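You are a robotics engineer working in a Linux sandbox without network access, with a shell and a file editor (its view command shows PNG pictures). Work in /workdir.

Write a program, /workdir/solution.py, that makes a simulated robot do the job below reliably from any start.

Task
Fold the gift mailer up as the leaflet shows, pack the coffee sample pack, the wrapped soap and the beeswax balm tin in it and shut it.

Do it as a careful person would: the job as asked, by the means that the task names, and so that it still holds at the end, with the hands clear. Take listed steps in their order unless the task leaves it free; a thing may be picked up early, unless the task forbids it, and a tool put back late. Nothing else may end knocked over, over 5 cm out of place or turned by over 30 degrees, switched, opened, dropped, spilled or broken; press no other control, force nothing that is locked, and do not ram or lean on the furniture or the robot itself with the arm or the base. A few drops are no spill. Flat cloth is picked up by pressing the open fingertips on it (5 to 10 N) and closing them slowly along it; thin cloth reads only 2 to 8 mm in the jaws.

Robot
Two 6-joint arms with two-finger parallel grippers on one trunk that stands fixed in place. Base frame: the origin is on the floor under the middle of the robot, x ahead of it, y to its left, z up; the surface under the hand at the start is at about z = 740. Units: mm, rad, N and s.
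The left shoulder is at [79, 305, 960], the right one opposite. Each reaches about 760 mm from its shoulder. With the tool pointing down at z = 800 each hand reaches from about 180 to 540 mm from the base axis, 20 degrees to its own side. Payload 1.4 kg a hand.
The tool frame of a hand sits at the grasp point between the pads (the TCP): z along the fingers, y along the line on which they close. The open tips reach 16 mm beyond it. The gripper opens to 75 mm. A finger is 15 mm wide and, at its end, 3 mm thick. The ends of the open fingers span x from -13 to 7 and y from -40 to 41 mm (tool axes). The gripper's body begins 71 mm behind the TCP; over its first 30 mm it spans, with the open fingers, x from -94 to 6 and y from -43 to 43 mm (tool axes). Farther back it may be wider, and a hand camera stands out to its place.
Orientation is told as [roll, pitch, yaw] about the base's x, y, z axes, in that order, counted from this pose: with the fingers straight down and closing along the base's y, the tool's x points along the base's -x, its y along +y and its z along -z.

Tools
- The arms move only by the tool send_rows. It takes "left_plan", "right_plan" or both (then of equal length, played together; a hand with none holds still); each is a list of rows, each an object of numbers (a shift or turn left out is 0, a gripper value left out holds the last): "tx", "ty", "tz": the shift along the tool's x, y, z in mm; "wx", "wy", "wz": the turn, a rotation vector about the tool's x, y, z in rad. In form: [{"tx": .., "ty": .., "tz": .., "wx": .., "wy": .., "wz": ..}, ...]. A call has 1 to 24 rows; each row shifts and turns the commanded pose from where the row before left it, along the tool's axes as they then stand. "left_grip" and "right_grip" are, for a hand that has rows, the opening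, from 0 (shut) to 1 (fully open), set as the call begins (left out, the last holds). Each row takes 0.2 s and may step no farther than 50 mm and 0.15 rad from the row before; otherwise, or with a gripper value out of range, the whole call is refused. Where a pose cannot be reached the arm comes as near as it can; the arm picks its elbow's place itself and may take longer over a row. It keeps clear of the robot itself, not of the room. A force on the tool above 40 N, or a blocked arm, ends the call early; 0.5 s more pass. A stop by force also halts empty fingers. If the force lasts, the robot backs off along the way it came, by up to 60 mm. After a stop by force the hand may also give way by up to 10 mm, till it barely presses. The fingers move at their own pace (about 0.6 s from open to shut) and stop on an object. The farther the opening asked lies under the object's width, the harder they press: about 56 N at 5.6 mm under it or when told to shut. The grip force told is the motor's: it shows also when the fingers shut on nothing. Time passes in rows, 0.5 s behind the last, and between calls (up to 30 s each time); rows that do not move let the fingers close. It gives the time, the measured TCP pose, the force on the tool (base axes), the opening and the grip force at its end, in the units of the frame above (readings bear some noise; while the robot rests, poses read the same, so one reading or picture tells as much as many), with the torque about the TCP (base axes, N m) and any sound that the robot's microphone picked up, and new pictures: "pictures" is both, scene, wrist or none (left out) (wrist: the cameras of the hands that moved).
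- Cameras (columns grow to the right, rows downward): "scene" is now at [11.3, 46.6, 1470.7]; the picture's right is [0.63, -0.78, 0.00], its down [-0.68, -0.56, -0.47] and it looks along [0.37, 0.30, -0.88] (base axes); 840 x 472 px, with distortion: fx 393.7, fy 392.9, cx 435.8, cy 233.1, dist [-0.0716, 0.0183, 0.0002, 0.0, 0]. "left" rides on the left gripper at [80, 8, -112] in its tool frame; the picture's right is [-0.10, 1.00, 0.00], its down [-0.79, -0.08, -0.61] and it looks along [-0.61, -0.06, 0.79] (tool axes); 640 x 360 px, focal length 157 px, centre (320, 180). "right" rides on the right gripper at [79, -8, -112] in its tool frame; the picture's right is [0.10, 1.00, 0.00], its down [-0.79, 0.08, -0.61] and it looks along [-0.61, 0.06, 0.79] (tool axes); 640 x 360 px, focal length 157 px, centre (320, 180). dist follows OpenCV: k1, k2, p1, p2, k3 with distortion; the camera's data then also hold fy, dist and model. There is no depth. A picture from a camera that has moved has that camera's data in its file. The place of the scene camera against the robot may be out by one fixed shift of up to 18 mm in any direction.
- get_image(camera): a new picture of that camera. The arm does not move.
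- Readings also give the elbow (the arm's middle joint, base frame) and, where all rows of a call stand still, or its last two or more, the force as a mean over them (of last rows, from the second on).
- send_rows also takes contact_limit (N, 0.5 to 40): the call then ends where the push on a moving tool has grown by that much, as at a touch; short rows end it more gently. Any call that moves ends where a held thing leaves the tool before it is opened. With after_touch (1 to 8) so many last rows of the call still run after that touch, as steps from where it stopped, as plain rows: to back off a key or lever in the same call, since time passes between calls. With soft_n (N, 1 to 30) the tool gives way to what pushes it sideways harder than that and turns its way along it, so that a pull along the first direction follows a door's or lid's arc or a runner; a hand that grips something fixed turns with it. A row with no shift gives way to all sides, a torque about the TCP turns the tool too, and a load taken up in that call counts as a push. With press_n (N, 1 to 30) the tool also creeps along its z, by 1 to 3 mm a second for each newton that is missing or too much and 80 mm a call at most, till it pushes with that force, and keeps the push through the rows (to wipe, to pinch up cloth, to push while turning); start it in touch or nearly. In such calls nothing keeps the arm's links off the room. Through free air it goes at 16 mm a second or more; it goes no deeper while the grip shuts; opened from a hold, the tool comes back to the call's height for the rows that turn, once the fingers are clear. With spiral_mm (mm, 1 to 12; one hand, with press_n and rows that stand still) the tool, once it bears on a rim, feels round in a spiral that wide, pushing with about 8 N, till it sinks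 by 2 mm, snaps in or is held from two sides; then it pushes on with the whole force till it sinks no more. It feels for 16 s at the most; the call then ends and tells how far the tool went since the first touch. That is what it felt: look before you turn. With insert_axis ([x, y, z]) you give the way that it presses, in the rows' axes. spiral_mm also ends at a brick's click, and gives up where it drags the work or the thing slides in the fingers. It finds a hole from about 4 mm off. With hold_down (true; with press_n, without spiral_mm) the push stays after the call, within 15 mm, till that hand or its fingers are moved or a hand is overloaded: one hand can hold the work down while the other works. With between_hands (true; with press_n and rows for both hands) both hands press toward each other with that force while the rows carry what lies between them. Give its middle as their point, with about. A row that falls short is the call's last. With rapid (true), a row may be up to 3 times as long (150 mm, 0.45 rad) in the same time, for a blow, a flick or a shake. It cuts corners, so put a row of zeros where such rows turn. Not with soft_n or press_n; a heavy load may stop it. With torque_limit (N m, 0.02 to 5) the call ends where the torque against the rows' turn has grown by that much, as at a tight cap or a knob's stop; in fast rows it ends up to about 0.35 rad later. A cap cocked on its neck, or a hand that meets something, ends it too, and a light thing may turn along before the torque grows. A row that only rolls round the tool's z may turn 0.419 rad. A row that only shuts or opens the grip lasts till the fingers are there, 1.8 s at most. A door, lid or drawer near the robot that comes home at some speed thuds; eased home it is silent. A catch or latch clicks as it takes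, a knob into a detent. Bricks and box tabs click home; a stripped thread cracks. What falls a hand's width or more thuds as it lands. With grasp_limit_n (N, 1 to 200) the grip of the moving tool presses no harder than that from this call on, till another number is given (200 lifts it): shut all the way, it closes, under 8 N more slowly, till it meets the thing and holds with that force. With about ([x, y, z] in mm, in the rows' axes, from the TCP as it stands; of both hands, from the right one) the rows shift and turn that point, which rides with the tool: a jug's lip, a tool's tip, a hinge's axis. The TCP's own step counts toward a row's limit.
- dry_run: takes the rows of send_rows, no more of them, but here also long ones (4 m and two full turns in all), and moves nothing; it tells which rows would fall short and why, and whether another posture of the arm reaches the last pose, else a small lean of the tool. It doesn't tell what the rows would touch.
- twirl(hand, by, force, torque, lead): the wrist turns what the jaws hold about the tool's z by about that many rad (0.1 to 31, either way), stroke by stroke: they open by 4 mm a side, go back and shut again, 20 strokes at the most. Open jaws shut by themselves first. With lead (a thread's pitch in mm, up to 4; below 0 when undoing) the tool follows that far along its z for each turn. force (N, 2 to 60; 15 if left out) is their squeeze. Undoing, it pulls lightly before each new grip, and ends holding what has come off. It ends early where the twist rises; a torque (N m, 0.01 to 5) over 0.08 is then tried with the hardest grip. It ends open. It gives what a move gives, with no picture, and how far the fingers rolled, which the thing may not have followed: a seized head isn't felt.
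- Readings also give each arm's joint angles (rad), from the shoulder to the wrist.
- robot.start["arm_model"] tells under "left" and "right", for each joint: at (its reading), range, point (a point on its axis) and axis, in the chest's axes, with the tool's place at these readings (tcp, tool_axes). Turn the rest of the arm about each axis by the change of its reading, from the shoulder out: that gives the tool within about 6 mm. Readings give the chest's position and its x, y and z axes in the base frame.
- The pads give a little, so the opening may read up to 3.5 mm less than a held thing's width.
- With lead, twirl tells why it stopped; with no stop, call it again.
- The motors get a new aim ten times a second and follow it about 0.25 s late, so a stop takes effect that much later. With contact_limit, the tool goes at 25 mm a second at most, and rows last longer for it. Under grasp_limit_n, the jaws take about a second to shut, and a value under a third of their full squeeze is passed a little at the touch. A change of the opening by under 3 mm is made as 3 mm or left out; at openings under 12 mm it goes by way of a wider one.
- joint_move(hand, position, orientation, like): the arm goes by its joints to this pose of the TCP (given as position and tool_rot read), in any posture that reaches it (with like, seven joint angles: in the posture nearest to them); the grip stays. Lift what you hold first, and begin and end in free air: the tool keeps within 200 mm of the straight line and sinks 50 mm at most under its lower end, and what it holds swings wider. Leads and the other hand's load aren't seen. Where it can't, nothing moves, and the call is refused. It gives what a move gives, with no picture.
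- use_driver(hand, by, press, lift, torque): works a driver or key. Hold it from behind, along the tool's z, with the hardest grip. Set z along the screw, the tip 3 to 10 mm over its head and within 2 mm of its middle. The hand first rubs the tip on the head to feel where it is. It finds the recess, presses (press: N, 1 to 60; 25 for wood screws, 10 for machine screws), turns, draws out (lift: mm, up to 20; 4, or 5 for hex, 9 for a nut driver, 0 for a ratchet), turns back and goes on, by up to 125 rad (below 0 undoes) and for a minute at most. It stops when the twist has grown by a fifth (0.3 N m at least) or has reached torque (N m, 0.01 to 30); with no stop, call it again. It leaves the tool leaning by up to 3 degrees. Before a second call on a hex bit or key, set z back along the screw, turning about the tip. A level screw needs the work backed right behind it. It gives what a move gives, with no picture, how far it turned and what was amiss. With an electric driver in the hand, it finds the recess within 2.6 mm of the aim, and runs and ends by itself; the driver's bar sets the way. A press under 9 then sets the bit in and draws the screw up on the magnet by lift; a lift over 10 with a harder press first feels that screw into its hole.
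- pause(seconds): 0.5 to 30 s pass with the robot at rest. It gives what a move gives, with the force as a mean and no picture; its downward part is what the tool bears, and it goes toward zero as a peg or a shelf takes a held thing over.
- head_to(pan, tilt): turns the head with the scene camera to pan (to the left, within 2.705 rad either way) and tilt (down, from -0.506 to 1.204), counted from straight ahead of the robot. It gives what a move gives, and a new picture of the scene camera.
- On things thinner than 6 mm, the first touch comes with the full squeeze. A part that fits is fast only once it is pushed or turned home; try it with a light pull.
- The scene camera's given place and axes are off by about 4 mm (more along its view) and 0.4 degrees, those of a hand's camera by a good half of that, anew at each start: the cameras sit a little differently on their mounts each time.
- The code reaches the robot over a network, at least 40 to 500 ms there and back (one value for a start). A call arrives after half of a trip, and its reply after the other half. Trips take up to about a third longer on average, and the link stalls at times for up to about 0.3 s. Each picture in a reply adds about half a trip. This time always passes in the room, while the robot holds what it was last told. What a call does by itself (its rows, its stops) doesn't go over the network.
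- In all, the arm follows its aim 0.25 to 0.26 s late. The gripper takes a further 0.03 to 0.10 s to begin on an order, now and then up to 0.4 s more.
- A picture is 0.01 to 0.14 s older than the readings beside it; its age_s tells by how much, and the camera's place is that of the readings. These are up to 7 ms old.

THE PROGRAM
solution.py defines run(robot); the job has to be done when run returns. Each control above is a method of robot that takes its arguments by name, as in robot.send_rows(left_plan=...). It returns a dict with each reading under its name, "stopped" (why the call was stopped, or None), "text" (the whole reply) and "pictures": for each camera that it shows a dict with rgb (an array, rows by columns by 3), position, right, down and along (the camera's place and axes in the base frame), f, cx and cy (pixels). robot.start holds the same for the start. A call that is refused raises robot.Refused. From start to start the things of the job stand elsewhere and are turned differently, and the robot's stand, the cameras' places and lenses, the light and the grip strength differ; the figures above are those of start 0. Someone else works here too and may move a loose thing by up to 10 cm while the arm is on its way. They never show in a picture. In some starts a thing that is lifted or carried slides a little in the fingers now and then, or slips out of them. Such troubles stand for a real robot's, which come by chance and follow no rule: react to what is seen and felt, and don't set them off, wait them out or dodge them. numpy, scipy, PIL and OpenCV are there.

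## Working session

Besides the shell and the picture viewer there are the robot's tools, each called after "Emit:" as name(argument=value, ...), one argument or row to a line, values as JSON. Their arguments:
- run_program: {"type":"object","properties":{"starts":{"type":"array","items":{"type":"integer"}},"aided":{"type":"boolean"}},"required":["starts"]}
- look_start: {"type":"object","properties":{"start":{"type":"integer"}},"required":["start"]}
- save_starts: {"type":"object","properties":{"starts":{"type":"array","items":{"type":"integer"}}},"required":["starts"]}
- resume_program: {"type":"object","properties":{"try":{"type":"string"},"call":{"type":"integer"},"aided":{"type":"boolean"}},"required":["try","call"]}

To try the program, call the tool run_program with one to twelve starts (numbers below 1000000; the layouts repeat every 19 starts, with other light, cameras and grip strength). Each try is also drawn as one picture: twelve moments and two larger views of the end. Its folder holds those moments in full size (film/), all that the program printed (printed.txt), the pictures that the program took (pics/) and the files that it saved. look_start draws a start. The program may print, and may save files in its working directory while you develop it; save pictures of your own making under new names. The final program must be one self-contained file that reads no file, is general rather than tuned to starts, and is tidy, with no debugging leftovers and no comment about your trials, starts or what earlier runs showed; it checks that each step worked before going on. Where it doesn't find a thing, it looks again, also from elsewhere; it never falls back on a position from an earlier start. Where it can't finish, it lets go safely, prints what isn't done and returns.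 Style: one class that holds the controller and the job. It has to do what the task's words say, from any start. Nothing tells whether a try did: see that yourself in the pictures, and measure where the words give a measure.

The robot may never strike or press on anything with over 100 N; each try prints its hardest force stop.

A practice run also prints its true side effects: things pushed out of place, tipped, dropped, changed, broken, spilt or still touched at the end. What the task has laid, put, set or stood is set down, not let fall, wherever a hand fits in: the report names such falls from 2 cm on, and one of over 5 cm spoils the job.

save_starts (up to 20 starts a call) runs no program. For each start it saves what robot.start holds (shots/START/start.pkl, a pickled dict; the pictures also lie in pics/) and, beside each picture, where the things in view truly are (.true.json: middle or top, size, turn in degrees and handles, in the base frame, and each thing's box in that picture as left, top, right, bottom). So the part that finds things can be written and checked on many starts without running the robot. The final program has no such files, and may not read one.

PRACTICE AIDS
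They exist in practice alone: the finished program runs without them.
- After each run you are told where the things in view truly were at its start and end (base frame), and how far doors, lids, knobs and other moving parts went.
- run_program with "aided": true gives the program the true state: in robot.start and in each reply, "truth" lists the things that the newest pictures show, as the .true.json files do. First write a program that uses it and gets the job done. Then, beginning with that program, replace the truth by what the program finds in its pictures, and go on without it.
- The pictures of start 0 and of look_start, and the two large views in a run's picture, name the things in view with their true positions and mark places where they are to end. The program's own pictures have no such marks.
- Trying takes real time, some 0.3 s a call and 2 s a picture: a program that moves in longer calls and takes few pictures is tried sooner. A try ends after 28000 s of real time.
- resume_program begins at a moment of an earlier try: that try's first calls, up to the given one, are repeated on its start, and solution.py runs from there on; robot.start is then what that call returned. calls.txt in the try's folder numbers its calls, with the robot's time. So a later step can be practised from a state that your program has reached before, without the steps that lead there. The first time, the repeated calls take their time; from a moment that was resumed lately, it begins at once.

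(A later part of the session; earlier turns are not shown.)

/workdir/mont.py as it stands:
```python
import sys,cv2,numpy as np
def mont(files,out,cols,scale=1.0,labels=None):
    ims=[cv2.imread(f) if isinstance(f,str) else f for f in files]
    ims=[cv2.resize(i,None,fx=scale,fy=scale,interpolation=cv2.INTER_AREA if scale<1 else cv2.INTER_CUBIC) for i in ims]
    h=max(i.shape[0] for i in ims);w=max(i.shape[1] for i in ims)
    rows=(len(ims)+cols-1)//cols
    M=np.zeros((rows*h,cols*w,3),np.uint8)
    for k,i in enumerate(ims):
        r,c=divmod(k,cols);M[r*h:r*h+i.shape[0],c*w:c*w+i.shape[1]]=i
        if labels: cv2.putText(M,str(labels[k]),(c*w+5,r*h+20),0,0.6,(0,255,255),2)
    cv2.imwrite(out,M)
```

```bash
cd /workdir && cat src/dev.py x/common.py
```

```text
import pickle, base64
np.set_printoptions(precision=1, suppress=True, linewidth=200)
OFF17={'left':np.radians([.43,-1.3,1.55,-1.1,1.88,1.2]),'right':np.radians([-.18,.16,.74,-.93,.42,1.48])}
class Counter:
    def __init__(s,r,n=0): s.r=r;s.n=n;s.start=r.start;s.Refused=r.Refused;s.truth=r.start.get('truth',[]);s.log=[]
    def __getattr__(s,k):
        f=getattr(s.r,k)
        def g(**kw):
            d=f(**kw);s.n+=1;s.truth=d.get('truth',s.truth)
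            x=[l for l in d['text'].split('\n') if not l.startswith(('t:','left_','right_','chest','head','stops so far')) and 'joints allow' not in l and 'picture' not in l and 'camera' not in l]
            if x and k!='get_image': print('!!',x)
            return d
        return g
def short(n): return ''.join(w[0] for w in n.split())
class Dev(MailerJob):
    quiet=False
    def T(s): return {t['name'].replace('gift mailer ',''):t for t in s.robot.truth}
    def tstr(s):
        T=s.T();m=T.get('gift mailer')
        return (f"box {m['centre'][0]:.0f},{m['centre'][1]:.0f},{m['yaw']:.0f}"+(f" tilt {m['tilt']}" if m['tilt'] else '')+' ' if m else '')+' '.join(f"{short(n)}={T[n]['now']:.0f}" for n in PANELS if n in T and abs(T[n]['now'])>=1.5)
    def cheat(s):
        T=s.T();PV={n:PANELS[n][1] for n in('front wall','back wall','left outer wall','right outer wall') if n in T}
        A=np.array([(0,0)]+list(PV.values()),float);B=np.array([T['gift mailer']['centre'][:2]]+[T[n]['pivot'][:2] for n in PV],float)
        a=A-A.mean(0);c=B-B.mean(0)
        y=np.degrees(np.arctan2((a[:,0]*c[:,1]-a[:,1]*c[:,0]).sum(),(a*c).sum())) if len(A)>3 else T['gift mailer']['yaw']
        s.box=np.r_[B.mean(0)-yawed(y)[:2,:2]@A.mean(0),y]
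        for n in s.angles:
            if n in T: s.angles[n]=T[n]['now']
    def move(s,hand,*ways,say=True,**kw):
        try:
            try: MailerJob.move(s,hand,*ways,**kw)
            except Unfinished:
                if not s.reading['stopped']: raise
                MailerJob.move(s,hand,ways[-1],**kw)
        finally:
            if say and not s.quiet: print(f"{s.robot.n} {hand[0]} to {np.array(ways[-1][0],float)} at {s.tip(hand,kw.get('pad',0))} F {s.force(hand).round()} op {s.reading[hand+'_opening']:.0f} gap {s.arm_gap(s.aim['left'],s.aim['right']):.0f}",s.tstr())
    def pic(s,cam='scene',tag=''):
        d=s.robot.get_image(camera=cam);s.robot.log.append((tag,dict(s.reading,**d)));return d
    def check(s,name):
        st={k:v for k,v in s.__dict__.items() if k not in('robot','reading')}
        pickle.dump((s.robot.n,st),open(f'ck_{name}.pkl','wb'));print('checkpoint',name,s.robot.n,s.tstr())
def run(robot):
    if STATE:
        n,st=pickle.loads(base64.b64decode(STATE));j=Dev.__new__(Dev);j.__dict__.update(st);j.robot=Counter(robot,n);j.reading=robot.start
        for h in HANDS: j.chain[h]['neutral']=j.forward(h,NEUTRAL)
    else: j=Dev(Counter(robot))
    try: main(j)
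    except Unfinished as e: print('UNFINISHED',e)
    finally: pickle.dump(j.robot.log,open('log.pkl','wb'))
def homes(j):
    b=j.box.copy();j.box=vec(0,0,0)
    j.play({'left':[j.solve('left',(300,420,240),attitude(200,-20,-8))],'right':[j.solve('right',(300,-330,240),attitude(180,-20,0))]});j.box=b
def rad(a): return np.radians(a)
def edge_grip(j,hand,P,att,lim=18,N=15,w=68):
    """P: point 7 inside the crease; att(a): attitude with +y pad inner"""
    j.move(hand,(P+[0,0,50],att(-3)),(P+[0,0,3],att(-3)),pad=j.sg*w/2,grip=w,step=25,grasp_limit_n=200,say=False)
    M=P-att(-3)[:,1]*j.sg*w/2
    j.move(hand,(M,att(-3),(0,0,-N)),step=8,say=False)
    j.move(hand,(M,att(-3),(0,0,-N)),grip=0,grasp_limit_n=lim,say=False);j.wait(.6)
    w=j.reading[hand+'_opening'];print('edge grip',w,j.reading[hand+'_grip_force']);return w
def rock(j,hand,P,att,top=48,N=18,sg=1,hold=4,**kw):
    j.sg=sg;w=edge_grip(j,hand,P,att,**kw);P=j.tip(hand,sg*w/2);P[2]=CARD
    j.move(hand,*[(P,att(a),(0,0,-N)) for a in np.linspace(-3,top,16)[1:]],pad=sg*w/2,say=False);j.pic();print(' rocked',j.tstr(),j.reading[hand+'_opening'])
    if hold: j.wait(hold)
    j.move(hand,(P+[0,0,1],att(top)),pad=sg*w/2,grip=72,grasp_limit_n=200,say=False)
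    j.move(hand,(P+[0,0,30],att(top)),(P+[0,0,70],att(0)),pad=sg*w/2,say=False);j.pic();print(' rest',j.tstr());j.cheat()

def arm_bearing(hand,w): return np.degrees(np.arctan2(w[1]-(300 if hand=='left' else -300),w[0]-60))
def reaching(j,hand,p):
    w=j.to_world(p);b=arm_bearing(hand,w);r=np.hypot(w[0]-60,w[1]-(300 if hand=='left' else -300))
    l=np.clip((r-420)/5,5,45);b-=j.box[2]
    return attitude(b+(180 if l<30 else 90 if hand=='left' else -90),-l*np.cos(rad(b)),-l*np.sin(rad(b)))
def park(j,hand,z=200):
    b=j.box.copy();j.box=vec(0,0,0)
    q=j.solve('left',(300,420,240),attitude(200,-20,-8)) if hand=='left' else j.solve('right',(300,-330,240),attitude(180,-20,0))
    j.box=b;j.play({hand:[q]})
def spin(j,goal,N=6):
    C=vec(0,45,0)
    for it in range(5):
        j.cheat();b0=j.box.copy();g=np.array(goal,float);c0=j.to_world(C)[:2];j.box=g;c1=j.to_world(C)[:2];j.box=b0
        d=(g[2]-b0[2]+180)%360-180
        if abs(d)<6 and np.linalg.norm(c1-c0)<15: return
        n=np.ceil(abs(d)/65+1e-6);d/=n;c1=c0+(c1-c0)/n
        G=np.array([(x,y,CARD) for x in range(-190,191,10) for y in range(-90,235,10)],float)
        m=np.zeros((600,600),np.uint8)
        for P in PANELS.values(): cv2.fillPoly(m,[np.int32(np.array(P[3])+300)],1)
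        m=cv2.erode(m,np.ones((25,25),np.uint8));G=G[m[G[:,1].astype(int)+300,G[:,0].astype(int)+300]>0]
        u=yawed(90-b0[2]-d/2)[:,0];v=np.cross(UP,u)
        P={h:G[np.argmin(np.linalg.norm(G-C-s*u*125,axis=1))] for h,s in(('left',1),('right',-1))}
        def at(f):
            y=b0[2]+f*d;return np.r_[c0+f*(c1-c0)-(yawed(y)@C)[:2],y]
        R={h:reaching(j,h,P[h]) for h in HANDS}
        j.play({h:[j.solve(h,P[h]+[0,0,z],R[h]) for z in(70,4)] for h in HANDS},grips={h:0 for h in HANDS})
        j.play({h:[j.solve(h,P[h],R[h],(0,0,-N))] for h in HANDS},step=8)
        path={h:[] for h in HANDS}
        for f in np.linspace(0,1,10):
            for h in HANDS:
                j.box=at(f+.01);w=j.to_world(P[h]);j.box=at(f);v=j.to_box(w)-P[h];v*=.6*N/np.linalg.norm(v)
                path[h].append(j.solve(h,P[h],yawed(-f*d)@R[h] if 0 else reaching(j,h,P[h]),(v[0],v[1],-N)))
        j.play(path,step=15);print('spin',P,[j.tip(h)-P[h] for h in HANDS],'want',j.box,end=' ')
        j.play({h:[j.solve(h,P[h]+[0,0,z],reaching(j,h,P[h])) for z in(4,70)] for h in HANDS},step=20);homes(j);j.pic();print(j.tstr())
def hold(j,hand,P,R,N=22,back=0,side=0):
    P=vec(*P,CARD);j.held=(hand,P,R)
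    j.move(hand,(P+[0,-70,170],R),(P+[0,0,90]-R[:,2]*back,R),(P+[0,0,18],R),grip=0,say=False)
    j.move(hand,(P+[0,0,2],R),(P,R,(0,0,-4)),(P,R,(side,0,-N)),step=8)
def unhold(j,back=0):
    hand,P,R=j.held
    j.move(hand,(P,R,(0,0,-4)),(P+[0,0,4],R),(P+[0,0,6]-R[:,2]*back,R),(P+[0,0,90]-R[:,2]*back,R),(P+[0,-70,170],R),step=25,say=False)
def arc(pivot,out,cam):
    pivot=vec(*pivot,1.35);out=vec(*out,0)
    def way(a,r,lean,F=0,dz=0):
        c,s=np.cos(rad(a)),np.sin(rad(a))
        return pivot+r*(c*out+s*UP)+dz*UP,attitude(cam,*(lean*out[:2])),F*(c*UP-s*out)
    return way
def carry(j,goal,hand='left',cam=180):
    j.cheat();a=j.angles['front wall'] if j.angles['front wall']>60 else 86
    P=arc((-35 if cam==180 else 35,-49),(0,-1),0)(a,24,0)[0];R=attitude(cam,0,a-90)
    j.move(hand,(P+[0,0,190],R),(P+[0,0,50],R),(P,R),grip=40,say=False)
    j.move(hand,(P,R),grip=0,grasp_limit_n=25,say=False);j.wait(.8);print('pinch',j.reading[hand+'_opening'])
    b0=j.box.copy();path=[]
    for f in np.linspace(0,1,8):
        j.box=b0+f*(np.array(goal)-b0);path.append(j.solve(hand,P+[0,0,3*(f<1)],R))
    j.play({hand:path},step=25)
    j.move(hand,(P,R),grip=40,grasp_limit_n=200,say=False);j.move(hand,(P+[0,0,60],R),(P+[0,-30,190],R),say=False)
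def hands(s): return ('right','left') if s>0 else ('left','right')
def A(s,lx,ly): return attitude(270,s*lx,-ly)
def rock_side(j,s,hand,top=40):
    j.cheat()
    # tool y is along -x of the box when the camera looks to the front
    sg=-1 if (A(s,0,0)[:,1]@vec(s,0,0))>0 else 1
    rock(j,hand,vec(s*141.5,-31,CARD),lambda a:rotation(vec(0,1,0),-s*rad(a))@A(s,0,8),top=top,sg=sg,w=68,hold=3)
def ear_way(j,s,e):
    def way(th,g,lx,ly,F=0,dz=0,r=34):
        y=e*50.5;c,n=np.cos(rad(th)),np.sin(rad(th))
        return vec(s*(85+r*c+g*n),y-e*(r*n-g*c),11+dz),A(s,lx,ly),F*vec(-s*n,-e*c,0)
    return way
def ears(j,s):
    h,o=hands(s);j.cheat()
    hold(j,o,(-s*30,-3),A(-s,12,27),N=16)
    w=ear_way(j,s,-1)
    def go(*ways):
        j.move(h,*ways,step=12,say=False);j.pic(h);print(j.tip(h)-ways[-1][0],j.force(h).round(),j.tstr())
    j.move(h,w(0,30,48,7,dz=90),w(0,30,48,7),grip=0,step=30,say=False)
    j.move(h,w(0,19,48,9),w(30,9,48,12,.7),w(60,5,45,15,1),step=12,say=False)
    go(w(90,4,42,15,1.1),w(115,6,42,15,1.2),w(137,8,42,15,1.3));j.wait(5)
    j.move(h,w(115,6,42,15,1),w(85,6,42,15),w(60,12,45,15),w(40,12,45,15,r=60),step=25,say=False)
    w=ear_way(j,s,1)
    j.move(h,w(0,-10,48,8,dz=5,r=75),w(0,26,48,5,r=70),w(0,26,48,5),step=30,say=False)
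    j.move(h,w(0,13,48,5),w(30,8,48,12,.7),w(60,7,45,22,1),step=12,say=False)
    go(w(90,4,42,30,1.1,r=33),w(115,4,40,34,1.3,r=32),w(140,5,40,36,1.5,r=32));j.wait(5)
    j.move(h,w(115,4,40,32,1,r=32),w(85,6,42,30,r=32),w(60,14,45,25),w(40,14,45,20,r=60),w(40,14,45,20,dz=80,r=80),step=25,say=False)
    unhold(j);homes(j);j.pic();print(j.tstr())
def chain(s,al,be,ga,r,out=0):
    e=lambda a:vec(s*np.cos(rad(a)),0,np.sin(rad(a)));p=al+be+ga
    return vec(s*88.2,0,1.35)+53.2*e(al)+6.7*e(al+be)+r*e(p)+out*e(p-90)
def chain_way(s,al,be,ga,r,k=.0022):
    M=lambda a:k*min(a,14+.4*(a-14))*1000
    P=chain(s,al,be,ga,r,2);a=(P-chain(s,0,0,0,-59.9))*(s,0,1);b=(P-chain(s,al,be,ga,0))*(s,0,1)
    f=np.linalg.solve([[-a[2],a[0]],[-b[2],b[0]]],[M(al),M(ga)]) if be+ga>20 else (0,.3)
    return P,vec(s*f[0],0,f[1])
def lift_flap(j,s,N=9.5):
    h,o=hands(s);j.cheat()
    hold(j,o,(-s*30,-3),A(-s,12,27),N=16,side=s*3.5)
    sg=1 if A(s,0,0)[:,1]@vec(s,0,0)>0 else -1     # +pad is outward
    y=vec(0,-15,0);X=lambda x,z:vec(s*x,0,z)+y;F=lambda x,z:vec(s*x,0,z)
    R=A(s,15,4);pad=20*sg
    def way(a,t,n,r=110): c,z=np.cos(rad(a)),np.sin(rad(a));return X(88.2+r*c,r*z),A(s,15,4+a/6),F(-t*c-n*z,-t*z+n*c)
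    j.move(h,(X(210,90),R),(X(210,4),R),grip=40,pad=pad,step=30,say=False)
    j.move(h,(X(210,1),R,F(0,-3)),(X(200,1),R,F(-5,-3)),(X(200,1),R,F(-N,-2.5)),pad=pad,step=8);x0=j.tip(h,pad)[0]
    for ways in ([(X(200,2),R,F(-N,-.5)),way(4,N,.3),way(9,N,.5),way(16,N-1,.5,109),way(26,N-2,.3,107)],):
        j.move(h,*ways,pad=pad,step=8,say=False);j.pic(h);print(j.tip(h,pad)-ways[-1][0],j.force(h).round(),j.tstr()[:16],j.tstr().split('rbe')[-1] if s>0 else j.tstr())
    j.wait(2);p=j.tip(h,pad)
    j.move(h,(X(s*p[0]+10,p[2]),A(s,15,12)),(X(215,p[2]),A(s,15,15)),(X(255,130),A(s,25,15)),pad=pad,step=25,say=False);j.pic(h);print(j.tstr())
    unhold(j);homes(j);j.pic()
def roll(j,s):
    h,o=hands(s);sg=1 if A(s,0,0)[:,1]@vec(s,0,0)>0 else -1
    y=vec(0,-22,0);X=lambda x,z:vec(s*x,0,z)+y;F=lambda x,z:vec(s*x,0,z)
    def W(al,fi,r,lx,ly,n,t=0): p=rad(al+fi);return chain(s,al,fi*.7,fi*.3,r,2)+(0,-18,0),A(s,lx,ly),F(-n*np.sin(p)+t*np.cos(p),n*np.cos(p)+t*np.sin(p))
    def go(*w,**k): j.move(h,*w,say=False,**k);j.pic(h);print(j.tip(h,k.get('pad',0))-w[-1][0],j.force(h).round(),j.reading[h+'_opening'],j.tstr().split('lfe')[0],j.tstr().split('lbe')[-1])
    j.move(h,(X(235,130),A(s,30,15)),(X(230,40),A(s,35,15)),(X(215,10),A(s,45,15)),pad=-3*sg,grip=0,step=30,say=False)
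    go((X(182,10),A(s,45,15)),W(20,26,36,45,15,.7),W(50,28,38,42,18,1),W(75,30,38,35,28,1.2),W(90,35,36,32,34,1.8),pad=-3*sg,step=15)
    go(W(90,55,35,28,38,2.7),pad=-28*sg,grip=50,step=10)
    go(W(90,75,35,26,40,3.5),W(90,92,35,22,40,3.7,.5),pad=-28*sg,step=10)
    roll2(j,s)
def roll2(j,s):
    h,o=hands(s);sg=1 if A(s,0,0)[:,1]@vec(s,0,0)>0 else -1;F=lambda x,z:vec(s*x,0,z)
    def go(*w,**k): j.move(h,*w,say=False,**k);j.pic(h);print(j.tip(h,k.get('pad',0))-w[-1][0],j.force(h).round(),j.reading[h+'_opening'],j.tstr().split('lfe')[0],j.tstr().split('lbe')[-1])
    for op,x,z,l,n in((46,94,34,10,4.5),(39,92,25,3,4.5),(28,91,15,0,4.5)):
        go((vec(s*x,(15-z)*.6,z),A(s,l,40),F(-1,-n)),pad=op/2*sg,grip=op,step=8)
    j.move(h,(vec(s*85,0,10),A(s,0,40),F(0,-5)),grip=0,grasp_limit_n=20,step=8);j.wait(1);j.wallx=j.tip(h)[0];j.pic(h);print(j.tstr(),j.reading[h+'_opening'],j.reading[h+'_grip_force'])
    j.move(h,(vec(s*85,0,14),A(s,0,40)),grip=24,grasp_limit_n=200,say=False);j.pic(h);print(j.tstr())
def lid_way(s,a,b=None,x=60,back=0):
    d,lean=(110,55) if s>0 else (92,64)
    T=lambda a:rotation(vec(1,0,0),rad(a-90));R=T(b or a)@attitude(0,-s*lean,0)
    return vec(0,49,1.35)+T(a)@vec(-s*x,0,d)-R[:,2]*back,R
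def hold_lid(j,s,top=93,N=6):
    h,o=hands(s);a=j.angles['back wall']
    j.move(o,lid_way(s,a,93,back=100),lid_way(s,a,90),grip=66,step=30,say=False)
    j.move(o,lid_way(s,top-5,top),step=15,say=False)
    j.move(o,lid_way(s,top),grip=0,grasp_limit_n=200,say=False);j.wait(.5)
    j.move(o,lid_way(s,top)+(vec(0,0,-N),),step=8);j.pic(o);print(j.tstr())
def free_lid(j,s):
    h,o=hands(s)
    j.move(o,lid_way(s,92),grip=60,say=False);j.move(o,lid_way(s,92,back=100),say=False)
def seat(j,s):
    h,o=hands(s);F=lambda n:vec(0,.25*n,-n);R=A(s,0,35)
    for dx,n in ((-2.5,14),(-5,18),(0,18)):
        P=vec(j.wallx+s*dx,-20,56)
        j.move(h,(P+(0,-5,20),R),say=False);j.move(h,(P+(0,0,8),R),grip=0,say=False)
        j.move(h,(P,R,F(2)),(P,R,F(n)),step=8,say=False);t=j.reading['text'];j.wait(.5);j.pic(h);print(n,j.tip(h),j.tstr())
        t+=j.reading['text'];j.move(h,(P,R,F(2)),(P+(0,-5,20),R),step=12,say=False)
        if 'click' in t: break
    j.move(h,(vec(s*120,-60,150),R),(vec(s*200,-40,200),A(s,10,30)),say=False)
def expect(j,**k):
    for n in j.angles:
        if short(n) in k: j.angles[n]=k[short(n)]
```

```bash
cd /workdir && cat x/a.py x/b.py x/c.py x/d.py mk.py dry.py off.py; cat runs/061_start17/printed.txt
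```

```text
def front(j):
    j.cheat();hold(j,'left',(0,35),attitude(180,-5,28));w=arc((0,-49),(0,-1),180)
    x=vec(-25,0,0);w=arc((-25,-49),(0,-1),180)
    j.move('right',w(3,75,45,dz=70),w(3,75,45),w(6,47,45),grip=0,step=25)
    for ways in([w(20,44,45,1),w(40,43,45,2),w(60,43,45,2.5)],[w(80,43,35,3),w(100,43,25,4)],[w(120,43,20,4.5),w(135,43,20,5)],[w(140,43,20,7)]):
        j.move('right',*ways,step=15);j.pic()
    print(j.tstr());j.wait(8)
    j.move('right',w(125,43,20,3),w(100,43,20,1),w(65,43,25),w(65,110,25),step=25);park(j,'right');unhold(j);park(j,'left');j.pic();print(j.tstr())
def back(j):
    j.cheat();rock(j,'left',vec(-20,189.8,CARD),lambda a:attitude(180,0,-a),sg=-1,w=62);j.check('tuck')
    hold(j,'right',(-112,-12),attitude(-90-j.box[2],-42,-12));w=arc((-40,49),(0,1),180)
    j.move('left',w(1,218,45,dz=70),w(1,218,45),w(1.5,189,45),grip=0,step=25)
    for ways in([w(10,185,45),w(30,178,45,.5),w(50,172,45,.7)],[w(60,120,50,1.2),w(62,80,50,2),w(62,42,50,3)],[w(80,42,40,3.5),w(100,42,35,4.5)],[w(120,42,25,5),w(135,42,20,6)],[w(140,42,20,8)]):
        j.move('left',*ways,step=20);j.pic()
    print(j.tstr());j.wait(8)
    j.move('left',w(125,42,25,3),w(100,42,35,1),w(60,42,45),w(45,120,45),step=25);unhold(j);homes(j);j.pic();print(j.tstr())
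def main(j):
    j.offset=OFF17
    homes(j);j.pic()
    spin(j,(380,180,12));j.check('A')
    j.cheat();rock(j,'left',vec(-30,-42,CARD),lambda a:attitude(180,0,a));j.check('rock')
    front(j);j.check('front');back(j);j.check('back')
def walls(j):
    j.cheat()
    hold(j,'left',(-15,10),attitude(180,-5,35),N=16)
    w=arc((30,-49),(0,-1),180)
    j.move('right',w(3,75,45,dz=70),w(3,75,45),w(6,47,45),grip=0,step=25,say=False)
    j.move('right',w(20,44,45,1),w(40,43,45,2),w(60,43,45,2.5),w(80,43,45,3),w(100,43,48,4),w(120,43,52,4.5),w(135,43,56,5),step=15,say=False)
    P,R,_=w(139,42,58);j.move('right',(P,R,(0,3,-6)),(P,R,(0,4,-11)),step=10);j.pic()
    unhold(j)
    w=arc((-30,49),(0,1),180)
    j.move('left',w(1,218,40,dz=45),w(1,218,45),w(1.5,189,45),grip=0,step=25,say=False)
    j.move('left',w(10,185,45),w(30,178,45,.5),w(50,172,45,.7),w(70,166,45,1),step=25);j.pic();print(j.tstr());j.wait(2)
    j.move('left',w(50,172,45,.5),w(30,178,50),w(3,170,60),step=25,say=False);j.pic();print(j.tstr())
    for ways in([w(4,100,60)],[w(7,42,60,.5)],[w(25,42,60,1.5),w(45,42,60,2.5)],[w(60,42,55,3),w(80,42,45,3.5),w(100,42,40,4.5)],[w(120,42,35,5),w(135,42,35,6),w(140,42,35,8)]):
        j.move('left',*ways,step=20,say=False);j.pic();print(j.tip('left')-ways[-1][0],j.force('left').round(),j.tstr())
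    print(j.tip('right')-P);j.wait(8)
    j.move('left',w(125,42,35,3),w(100,42,40,1),w(70,42,45),w(55,60,45),w(45,120,45),step=25,say=False)
    w=arc((30,-49),(0,-1),180)
    j.move('right',w(135,42,56,4),w(110,43,50,1.5),w(65,43,45),w(65,110,45),step=25,say=False);homes(j);j.pic();print(j.tstr(),j.T()['front wall']['now'] if 'front wall' in j.T() else '')
def main(j):
    walls(j);j.check('walls')
def main(j):
    lift_flap(j,1);lift_flap(j,-1);j.check('lifted')
    for s in (1,-1):
        j.cheat();hold_lid(j,s);j.cheat();expect(j,bw=89,l=3);roll(j,s);seat(j,s);free_lid(j,s);homes(j);j.pic();j.check('side%d'%s)
def main(j):
    s=1;h,o=hands(s);j.cheat();j.quiet=True
    hold(j,o,(-s*20,5),attitude(90+s*110,-s*34,-22),N=16)
    sg=1 if A(s,0,0)[:,1]@vec(s,0,0)>0 else -1;F=lambda x,z:vec(s*x,0,z)
    for y0,lx,ly,down,t,step in((-22,12,0,3,7,10),(-22,12,0,3,7,3),(-22,12,12,3,7,3),(-22,12,0,5,10,3),(-22,12,12,5,10,3),(-22,25,0,3,7,3),(-22,25,12,3,7,3),(-22,3,0,3,7,3),(-22,12,0,2,5,3),(0,12,0,3,7,3),(25,12,0,3,7,3),(-22,12,20,3,7,3),(-22,35,0,3,7,3),(-22,12,0,3,7,10)):
        X=lambda x,z:vec(s*x,y0,z);R=A(s,lx,ly);pad=20*sg;e=203.5 if y0==0 else 200
        j.move(h,(X(e+10,30),R),(X(e+10,4),R),grip=40,pad=pad,step=30)
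        j.move(h,(X(e+10,1),R,F(0,-down)),(X(e,1),R,F(-t*.7,-down)),(X(e,1),R,F(-t,-down)),pad=pad,step=8);p=j.tip(h,pad);f=j.force(h)
        j.move(h,(X(e,2),R,F(-t,-.5)),(X(e-1,7),R,F(-t,0)),(X(e-2,16),R,F(-t*.9,-.3)),pad=pad,step=step);j.pic(h)
        print((y0,lx,ly,down,t,step),p,f.round(),j.tip(h,pad),j.tstr().split('rbe')[-1],j.tstr()[:16])
        j.move(h,(X(e+5,20),R),(X(e+10,30),R),pad=pad,step=20)
"""mk.py exp.py [run ckname] -> dev solution.py"""
import sys,glob,base64,pickle
s=''.join(open(f).read() for f in sorted(glob.glob('src/[a-y]_*.py')))+open('src/dev.py').read()
st=''
if len(sys.argv)>2:
    f=glob.glob(f'runs/{sys.argv[2]}*/ck_{sys.argv[3]}.pkl')[0];b=open(f,'rb').read();st=base64.b64encode(b).decode();print(f.split('/')[1],'call',pickle.loads(b)[0])
open('solution.py','w').write(s+f'STATE={st!r}\n'+open('x/common.py').read()+open(sys.argv[1]).read())
"""dry.py [start] : run solution.py's main offline (ideal arms, box stays where the script thinks); reports reach/guard trouble"""
import sys,pickle,numpy as np
G={'__name__':'sol'};exec(open('solution.py').read(),G);globals().update(G)
from scipy.spatial.transform import Rotation
import dv
FREE={};HP={}
def hit(s,h,q):
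    q=q+s.offset[h];op=round(s.reading[h+'_opening'])
    if op not in HP: HP[op]=dv.handpts(op)
    P,l=HP[op];t,R,_,_=s.forward(h,q);m=SPHERES[:,0]<5
    W=s.to_box(np.r_[t+P[l>0]@R.T,s.spheres(h,q)[m]]);r=np.r_[np.zeros((l>0).sum()),SPHERES[m,4]];lab=np.r_[l[l>0],[4]*m.sum()];best=(99,'')
    if np.linalg.norm(W[0])>420: return best
    for n,(Rr,t) in panel_frames(s.angles).items():
        tall=n.endswith(('lid','wing','flap'))
        side=n.endswith(('outer wall','top','inner wall'))
        if n=='base' or side and s.angles[n.split()[0]+' outer wall']<80 or n in IGN: continue
        k=(lab>=(2 if n.endswith('ear') else 1));Q=(W[k]-t)@Rr;near=np.abs(Q[:,2])-r[k]<15
        if not near.any(): continue
        d=np.hypot(dv.polydist(Q[near,:2],PANELS[n][3]),Q[near,2]-1.35)-r[k][near]-1.35;i=d.argmin()
        if d[i]<best[0]: best=(round(d[i]),n+':'+'tip finger body cam arm'.split()[lab[k][near][i]])
    return best
class Fake(Dev):
    quiet=True
    def cheat(s): pass
    def tstr(s): return ''
    def T(s): return {}
    def pic(s,*a,**k): pass
    def check(s,n): print('--',n)
    def wait(s,t): pass
    def tip(s,h,pad=0.):
        t,R,_,_=s.forward(h,FREE.get(s.aim[h].tobytes(),s.aim[h])+s.offset[h]);return s.to_box(t+R@vec(0,pad,TIP))
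    def joints(s,h): return s.aim[h] if 'aim' in s.__dict__ else MailerJob.joints(s,h)
    def solve(s,hand,p,R,force=(0,0,0),pad=0.):
        try:
            q=MailerJob.solve(s,hand,p,R,force,pad);FREE[q.tobytes()]=MailerJob.solve(s,hand,p,R,(0,0,0),pad);return q
        except Unfinished:
            R2=yawed(s.box[2])@R;q,m=s.inverse(hand,s.to_world(p)-R2@vec(0,pad,TIP),R2);print('REACH',hand,np.array(p,float),round(m),np.degrees(q).round());return q
    def play(s,paths,step=40,grips=None,**o):
        g=p=999;c=(99,'');fr=lambda q:FREE.get(q.tobytes(),q)
        for h,w in (grips or {}).items(): s.reading[h+'_opening']=w
        for i in range(max(map(len,paths.values()))):
            goal={h:(paths[h][min(i,len(paths[h])-1)] if h in paths else s.aim[h]) for h in HANDS}
            for f in np.linspace(0,1,6):
                q={h:s.aim[h]+f*(goal[h]-s.aim[h]) for h in HANDS};g=min(g,s.arm_gap(q['left'],q['right']));p=min(p,*[s.platform_gap(h,q[h]) for h in paths])
            for h in paths:
                a,b=fr(s.aim[h]),fr(goal[h]);c=min(c,*[hit(s,h,a+f*(b-a))+(i,round(f,1)) for f in np.linspace(0,1,2+int(np.abs(b-a).max()/.05))])
            s.aim=goal
        for h,w in (grips or {}).items(): s.reading[h+'_opening']=w or 50*(o.get('grasp_limit_n',200)<20)
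        if c[0]<CLEAR: print('HIT',list(paths),[s.to_box(s.forward(h,fr(s.aim[h])+s.offset[h])[0]).round() for h in paths],c)
        if g<8 or p<15: print('GUARD',list(paths),[s.tip(h) for h in paths],'arm',round(g),'platform',round(p))
        return True
import os;IGN=os.environ.get('IGN','').split(',');CLEAR=float(os.environ.get('CLEAR',1))
class R: start=pickle.load(open('shots/17/start.pkl','rb'));n=0
j=Fake(R())
if STATE: j.__dict__.update({k:v for k,v in pickle.loads(base64.b64decode(STATE))[1].items() if k!='chain'})
if len(sys.argv)>1: j.box=np.array(eval(sys.argv[1]),float)
import builtins;pr=builtins.print
G['print']=lambda *a,**k:None
main(j)
"""offline MailerJob"""
import glob,pickle
_s=''.join(open(f).read() for f in sorted(glob.glob('/workdir/src/[a-y]_*.py')))
exec(_s)
np.set_printoptions(precision=1,suppress=True,linewidth=200)
class FakeRobot:
    def __init__(s,n=17): s.start=pickle.load(open(f'/workdir/shots/{n}/start.pkl','rb'))
def job(n=17): return MailerJob(FakeRobot(n))
124 l to [-30.   -3.    2.7] at [-28.6  -6.9   4. ] F [-5. -2. 23.] op 0 gap 494 box 391,208,-83 fw=82 bw=73 lfe=74 lbe=83 rfe=80 rbe=82
126 r to [200. -15.   1.] at [194.  -15.9  -0.7] F [8. 2. 1.] op 41 gap 67 box 391,208,-83 fw=82 bw=73 lfe=74 lbe=83 rfe=80 rbe=82
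[-14.9  -1.5  -2. ] [2. 2. 0.] box 391,208,-83  =82 row=5 rwt=36 riw=19
box 392,208,-83 fw=82 bw=73 lfe=74 lbe=83 rfe=80 rbe=82
136 r to [30.  -3.   2.7] at [ 27.5 -10.3   1.3] F [ 4. -1. 16.] op 0 gap 197 box 392,208,-83 fw=82 bw=73 lfe=74 lbe=83 rfe=80 rbe=82 rwt=18 riw=7
138 l to [-200.  -15.    1.] at [-199.5  -17.1    3.1] F [-11.   2.   2.] op 41 gap 93 box 392,208,-83 fw=82 bw=73 lfe=74 lbe=83 rfe=80 rbe=82 rwt=18
[ 33.  -14.4  -3.4] [-0.  1. -1.] box 392,208,-83  box 392,208,-83 fw=82 bw=73 lfe=74 lbe=83 rfe=80 rbe=82 rwt=18
box 392,208,-83 fw=82 bw=73 lfe=74 lbe=83 rfe=80 rbe=82 rwt=18 riw=7
checkpoint lifted 146 box 392,208,-83 fw=82 bw=73 tf=26 lfe=74 lbe=83
151 l to [-60.   43.2 111.2] at [-61.4  41.8 106.4] F [-1.  0.  4.] op 2 gap 595 box 386,212,-83 fw=82 bw=89 l=4 tf=26 lfe=74 lbe=83
box 386,212,-83 fw=82 bw=89 l=4 tf=26 lfe=74 lbe=83
[-0.2 -2.8  2. ] [-0.  2.  2.] 0.0 box 386,212,-83 bw=89 l=4 tf=26 lbe=83 rfe=88 rbe=89 row=85 rwt=31 riw=13 =83 rfe=88 rbe=89 row=85 rwt=31 riw=13
[-6.8 -5.1  5.1] [0. 0. 3.] 50.0 box 386,212,-83 fw=81 l=4 tf=26 lbe=83 rfe=90 rbe=90 row=90 rwt=39 riw=16 =83 rfe=90 rbe=90 row=90 rwt=39 riw=16
[ 1.9 -5.5 -5.3] [ 0. -1.  2.] 50.0 box 386,212,-83 fw=81 l=4 tf=26 lbe=83 rfe=89 rbe=89 row=89 rwt=82 riw=21 =83 rfe=89 rbe=89 row=89 rwt=82 riw=21
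[-3.7 -6.9 -4.1] [ 3. -1.  2.] 46.1 box 386,212,-83 fw=82 l=4 tf=26 lbe=83 rfe=89 rbe=89 row=89 rwt=87 riw=33 =83 rfe=89 rbe=89 row=89 rwt=87 riw=33
[-1.9 -9.5 -8. ] [ 7. -4.  4.] 39.2 box 386,212,-83 fw=83 bw=89 l=4 tf=26 lbe=83 rfe=89 rbe=89 row=89 rwt=89 riw=53 =83 rfe=89 rbe=89 row=89 rwt=89 riw=53
[  0.3 -11.   -4.6] [ 7. -4.  7.] 28.4 box 386,213,-83 fw=83 bw=89 l=4 tf=26 lbe=83 rfe=89 rbe=89 row=89 rwt=90 riw=69 =83 rfe=89 rbe=89 row=89 rwt=90 riw=69
166 r to [85.  0. 10.] at [85.6 -8.5  6.8] F [-4.  3.  4.] op 9 gap 103 box 386,213,-83 fw=81 l=4 tf=26 lbe=83 rfe=90 rbe=90 row=90 rwt=69 riw=111
box 386,213,-83 fw=81 l=4 tf=26 lbe=83 rfe=90 rbe=90 row=90 rwt=69 riw=111 9.0 16.9
box 386,213,-83 fw=81 l=4 tf=26 lbe=83 rfe=89 rbe=89 row=89 rwt=68 riw=94
14 [ 84.3 -19.6  57.1] box 384,213,-83 fw=81 l=5 tf=26 lbe=83 rfe=86 rbe=84 row=51 rwt=52 riw=67
18 [ 73.6 -22.   54.9] box 385,213,-83 fw=83 l=5 tf=26 lbe=83 rfe=111 rbe=86 row=60 rwt=48 riw=70
18 [ 85.4 -21.2  55.2] box 385,213,-83 fw=84 l=4 tf=26 lbe=83 rfe=87 rbe=84 row=50 rwt=52 riw=68
checkpoint side1 193 box 384,213,-83 fw=84 bw=80 tf=26 lfe=74 lbe=83
198 r to [60.  44.2 93.2] at [61.4 43.3 87.8] F [0. 1. 6.] op 2 gap 267 box 379,209,-83 fw=84 bw=89 l=4 tf=26 lbe=83 rfe=84 row=48 rwt=50 riw=61
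box 379,209,-83 fw=84 bw=89 l=4 tf=26 rfe=84 rbe=85 row=48 rwt=50 riw=61
[ 4.1 -6.7 -1.1] [-1.  1.  0.] 0.0 box 380,208,-83 bw=89 l=4 tf=26  =83 rbe=85 row=48 rwt=50 riw=61
[  2.7 -10.   -5.6] [ 2. -2.  2.] 50.0 box 380,208,-83 fw=84 l=4  =83 rbe=85 row=48 rwt=50 riw=61
[ -4.3 -15.7 -10. ] [-1. -1.  1.] 50.0 box 380,208,-83 fw=84 l=4  =83 rbe=85 row=48 rwt=50 riw=61
[ -0.2 -20.7 -11.3] [-2. -0.  1.] 46.1 box 380,208,-83 fw=79 l=4  =83 rbe=85 row=48 rwt=50 riw=61
[  0.5 -21.2 -11.4] [-1. -3.  1.] 38.9 box 380,208,-83 fw=75 l=4  =83 rbe=85 row=48 rwt=50 riw=61
[  0.8 -21.8  -9.2] [-0. -5.  9.] 28.1 box 380,208,-83 fw=74 l=4  =83 rbe=85 row=48 rwt=50 riw=61
213 l to [-85.   0.  10.] at [-83.6 -19.3   5.7] F [ 1. -9. 22.] op 15 gap 98 box 380,208,-83 fw=73 l=3 lfe=87 lbe=83 rbe=85 row=48 rwt=50 riw=61
box 380,208,-83 fw=74 l=3 lfe=91 lbe=83 rbe=85 rwt=50 riw=61 2.5 18.9
box 380,208,-83 fw=74 l=4 lfe=84 lbe=83 rbe=85 rwt=50 riw=61
14 [-87.8 -24.9  52.2] box 380,208,-83 l=4 lfe=84 lbe=83 rbe=85 row=48 rwt=50 riw=61
!! ["left hand out of reach, approached as far as the arm can: row 8 (row 8: the arm would meet the robot's body; short by 6.0 mm and 0.017 rad)"]
UNFINISHED the left arm was stopped
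```

```bash
cd /workdir && cat fit0.py cam.py show.py err2.py; ls runs/061_start17 runs/061_start17/film shots/17 shots/17/pics
```

```text
import numpy as np,cv2,pickle
from scipy.spatial.transform import Rotation as Rot
from scipy.ndimage import map_coordinates,gaussian_filter
from cam import *
from mont import mont
HALF=[(0,-91.5),(7.2,-94.5),(10.3,-101.7),(85.3,-101.7),(85.3,-100),(105,-98.5),(130.3,-83.2),(130.3,-55.8),(126,-51.8),None,(131,-49.8),(141.7,-49.8),(141.7,-45.8),(200,-43.2),(200,-11),None,(200,11),(200,43.2),(141.7,45.8),(141.7,49.8),(131,49.8),None,(126,51.8),(130.3,55.8),(130.3,83.2),(105,98.5),(88,99.8),None,(88,107),(97,112.5),(106,122.5),(114,133.5),(122,146),(122,174.8),(78,190.7),(78,197),None,(73,198),(73,227),(70,235),(63,241),(54,243.7),(0,243.7),None,(78.5,-10.5),(78.5,10.5)]
def samples(half=HALF,step=3):
    P=[];N=[]
    for a,b in zip(half[:-1],half[1:]):
        if a is None or b is None: continue
        a=np.array(a,float);b=np.array(b,float);L=np.linalg.norm(b-a);t=(b-a)/L;n=max(1,int(L/step))
        if L<6: continue
        for k in range(n):
            p=a+(b-a)*(k+.5)/n
            for s in (1,-1): P.append([s*p[0],p[1],0]);N.append([s*t[1],-t[0],0])
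    return np.array(P),np.array(N)
def moved(p,x):
    q=dict(p);D=Rot.from_rotvec(x[3:6]).as_matrix()
    q['position']=p['position']+x[:3]
    for k in('right','down','along'): q[k]=D@p[k]
    return q
def fit(p,P,N,reach=(18,12,8,5,3,3)):
    img=np.log(p['rgb'].astype(np.float32)+8);img=cv2.GaussianBlur(img,(0,0),.7)
    x=np.zeros(6)
    for Rr in reach:
        q=moved(p,x);uv=project(q,P);t=np.cross([0,0,1],N);tu=project(q,P+t)-uv;tu/=np.linalg.norm(tu,axis=1)[:,None]
        n=np.c_[tu[:,1],-tu[:,0]];n*=np.sign(((project(q,P+N)-uv)*n).sum(1))[:,None]
        s=np.arange(-Rr-3,Rr+3.1,.5);g=(uv[:,None]+s[None,:,None]*n[:,None]).astype(np.float32)
        prof=cv2.remap(img,g[...,0],g[...,1],cv2.INTER_LINEAR)
        ins=prof[:,:-12];out=prof[:,12:];d=prof[:,4:-8]-prof[:,8:-4]
        ch=ins[...,0]-ins[...,2]
        e=np.linalg.norm(d,axis=2)*((ch>.3)&(ch<.85)&(ins[...,0]>out[...,0]-.05)&(out[...,0]>ins[...,0]-.9))
        e=np.minimum(e,.25+.1*e)
        k=e.argmax(1);i=np.arange(len(k));kk=np.clip(k,1,e.shape[1]-2)
        a,b,c=e[i,kk-1],e[i,kk],e[i,kk+1];off=s[6:-6][kk]+.25*np.clip((c-a)/np.maximum(2*b-a-c,1e-6),-1,1)
        H,W=img.shape[:2]
        ok=(e.max(1)>.12)&(uv[:,0]>4)&(uv[:,0]<W-4)&(uv[:,1]>4)&(uv[:,1]<H-4)&((P-q['position'])@q['along']>20)
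        tgt=((uv+off[:,None]*n)*n).sum(1)
        for it in range(6):
            f=lambda x:(project(moved(p,x),P[ok])*n[ok]).sum(1)-tgt[ok]
            r=f(x);sc=np.array([1,1,1,.01,.01,.01]);J=np.stack([(f(x+1e-2*sc*np.eye(6)[j])-r)/1e-2 for j in range(6)],1)
            w=1/(1+(r/max(.5,Rr/6))**2);pr=np.array([1/15]*3+[1/6]*3)**2
            x=x-sc*np.linalg.solve(J.T@(J*w[:,None])+np.diag(pr),J.T@(w*r)+pr*x/sc)
    r=f(x)
    good=np.abs(r)<1.2;fit.m=(P[ok][good],n[ok][good],tgt[ok][good]);fit.rms=r[good].std()
    return moved(p,x),x,(np.abs(r)<1).sum(),ok.sum()
if __name__=='__main__':
    np.set_printoptions(precision=1,suppress=True,linewidth=200)
    L=pickle.load(open('runs/004_start17/log.pkl','rb'));P,N=samples();yaw=np.radians(-81);Rb=Rot.from_euler('z',yaw).as_matrix()
    Pw=P@Rb.T+[367,133,742.5];Nw=N@Rb.T;ims=[];st=[]
    for t,d in L:
        if t.startswith('cal'):
            p=d['pictures']['left' if t=='calL' else 'right'];q,x,a,b=fit(p,Pw,Nw);print(t,x[:3],np.degrees(x[3:]),a,b)
            im=topview(q,(367,133),yaw,(-210,210,-110,250),.25,742.5).astype(np.float32)
            m=dict(q);m['rgb']=np.ones((360,640),np.float32);m['rgb'][165:,235:430]=0;m['rgb'][95:,265:305]=0;m['rgb'][95:,345:380]=0
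            w=topview(m,(367,133),yaw,(-210,210,-110,250),.25,742.5)
            X,Y=np.meshgrid(np.arange(-210,210,.25),np.arange(250,-110,-.25));D=np.stack([X,Y,0*X],-1)@Rb.T+[367,133,742.5]-q['position']
            z=D@q['along'];w=np.where(z>10,(w>.99)*(np.abs(D[...,2])/np.maximum(z,1)**3*1e4)**2,0)
            if a>100: st.append((im*w[...,None],w))
    A=sum(s[0] for s in st);Wt=sum(s[1] for s in st)
    A=A+A[:,::-1];Wt=Wt+Wt[:,::-1]
    A=(A/np.maximum(Wt,1e-9)[...,None])[:,800:,::-1].astype(np.uint8).copy()
    cv2.imwrite('v/avg0.png',A)
    for x in range(0,210,10):
        for y in range(-110,250,10): cv2.circle(A,(int(40+x*4),int((250-y)*4)),1 if (x%50 or y%50) else 2,(255,0,0),-1)
    cv2.imwrite('v/a.png',A)
import numpy as np,cv2,pickle,json
def project(p,P):
    P=np.asarray(P,float);d=P-np.asarray(p['position']);R=np.array([p['right'],p['down'],p['along']])
    c=d@R.T;x=c[...,0]/c[...,2];y=c[...,1]/c[...,2]
    if 'dist' in p:
        k1,k2,p1,p2,k3=p['dist'];r2=x*x+y*y;s=1+k1*r2+k2*r2**2+k3*r2**3
        x,y=x*s+2*p1*x*y+p2*(r2+2*x*x),y*s+p1*(r2+2*y*y)+2*p2*x*y
    return np.stack([p['f']*x+p['cx'],p.get('fy',p['f'])*y+p['cy']],-1)
def ray(p,uv):
    uv=np.asarray(uv,float).reshape(-1,2)
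    K=np.array([[p['f'],0,p['cx']],[0,p.get('fy',p['f']),p['cy']],[0,0,1]])
    n=cv2.undistortPoints(uv[:,None],K,np.asarray(p.get('dist',np.zeros(5)),float))[:,0]
    R=np.array([p['right'],p['down'],p['along']])
    return np.c_[n,np.ones(len(n))]@R
def onplane(p,uv,z):
    r=ray(p,uv);o=np.asarray(p['position']);return o+r*((z-o[2])/r[:,2])[:,None]
def topview(p,c,yaw,ext,res=1.0,z=742):
    x0,x1,y0,y1=ext
    X,Y=np.meshgrid(np.arange(x0,x1,res),np.arange(y1,y0,-res))
    P=np.stack([c[0]+X*np.cos(yaw)-Y*np.sin(yaw),c[1]+X*np.sin(yaw)+Y*np.cos(yaw),X*0+z],-1)
    uv=project(p,P).astype(np.float32)
    return cv2.remap(p['rgb'],uv[...,0],uv[...,1],cv2.INTER_CUBIC)
import sys,pickle,cv2,numpy as np,glob
from mont import mont
def last(): return sorted(glob.glob('runs/*'))[-1]
def pics(run,cam=None,tags=None,crop=None,scale=1,cols=2,sel=None,out='v/a.png'):
    run=run if '/' in run else glob.glob(f'runs/{run}*')[0]
    L=pickle.load(open(run+'/log.pkl','rb'));ims=[];lab=[]
    for t,d in L:
        for c,p in d['pictures'].items():
            if cam and c not in cam: continue
            if tags and not t.startswith(tuple(tags)): continue
            im=p['rgb'][...,::-1]
            if c!='scene': im=im[::-1,::-1]
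            if crop: im=im[crop[1]:crop[3],crop[0]:crop[2]]
            ims.append(np.ascontiguousarray(im));lab.append(t+' '+c[0])
    if sel: ims=[ims[i] for i in sel];lab=[lab[i] for i in sel]
    mont(ims,out,cols,scale,lab)
from err import *
L=pickle.load(open('runs/004_start17/log.pkl','rb'))
for h,tag in(('left','calL'),('right','calR')):
    c=Chain(st['arm_model'][h]);D=[]
    for t,d in L:
        if t==tag:
            pt,Rt,pm,Rm,a=truepose(d,h);q=np.array(d[h+'_joint angles'])[J];qm,_=c.ik(pm,Rm,q);p=d['pictures'][h]
            D.append(dict(q=qm,m=fit.m,rms=fit.rms,pt=pt,Rt=Rt,p=p,cp=Rm.T@(p['position']-pm),cR=np.array([p['right'],p['down'],p['along']])@Rm,tau=grav(c,qm)))
    print(h,'free rms',np.mean([d['rms'] for d in D]),D[0]['cp'],D[1]['cp'],D[0]['cR'].ravel())
    def model(x,d,mode):
        q=d['q']+x[:6]
        if mode>=1: q=q+x[15:21]*d['tau']/np.array([10,10,5,1,1,1])
        if mode>=2: q=q+x[21:27]*np.tanh(d['tau']/.05)
        p,R,_,_=c.fk(q);p=p+x[12:15]*[1,1,1];cR=d['cR']@Rot.from_rotvec(x[9:12]).as_matrix()@R.T
        return p,R,dict(d['p'],position=p+R@(d['cp']+x[6:9]),right=cR[0],down=cR[1],along=cR[2])
    for mode in(0,1,2):
        pri=np.r_[[.05]*6,[2]*3,[.004]*3,.3,.3,.3,[.02]*6,[.01]*6]
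        def res(x):
            return np.concatenate([((project(model(x,d,mode)[2],d['m'][0])*d['m'][1]).sum(1)-d['m'][2])*.3 for d in D]+[x/pri])
        o=least_squares(res,np.zeros(27),x_scale=pri);x=o.x
        print(mode,'rms',o.fun[:-27].std()/.3,'off',np.degrees(x[:6]),'cam',x[6:9],np.degrees(x[9:12]),x[12:15],np.degrees(x[15:21]),np.degrees(x[21:]))
        E=[]
        for d in D:
            p,R,cam=model(x,d,mode);Rc=d['Rt']@Rot.from_rotvec(x[9:12]).as_matrix();pc=d['pt']+d['Rt']@d['cp']-Rc@(d['cp']+x[6:9])
            E.append(np.r_[pc+16*Rc[:,2]-p-16*R[:,2],np.degrees(Rot.from_matrix(Rc@R.T).as_rotvec())])
        print('   tip/rot scatter',np.std(E,0),np.abs(E).max(0))
L=pickle.load(open('runs/006_start17/log.pkl','rb'))
for t,d in L:
    if t=='x':
        d=dict(prev,pictures=d['pictures'])
        h='right';pt,Rt,pm,Rm,a=truepose(d,h);q=np.array(d[h+'_joint angles'])[J];qt,e=c.ik(pt,Rt,q);qm,_=c.ik(pm,Rm,q)
        o=np.array([0,37.5,16]);print(a,(pt+Rt@o-C)@Rb,(pm+Rm@o-C)@Rb,np.degrees(qt-qm))
    prev=d
runs/061_start17:
calls.txt
ck_lifted.pkl
ck_side1.pkl
film
film.png
log.pkl
pics
printed.txt
solution.py

runs/061_start17/film:
00_304s.png
01_304s.png
02_321s.png
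03_333s.png
04_353s.png
05_364s.png
06_385s.png
07_408s.png
08_430s.png
09_437s.png
10_461s.png
11_482s.png

shots/17:
pics
start.pkl

shots/17/pics:
000_left.json
000_left.png
000_left.true.json
000_right.json
000_right.png
000_right.true.json
000_scene.json
000_scene.png
000_scene.true.json
```

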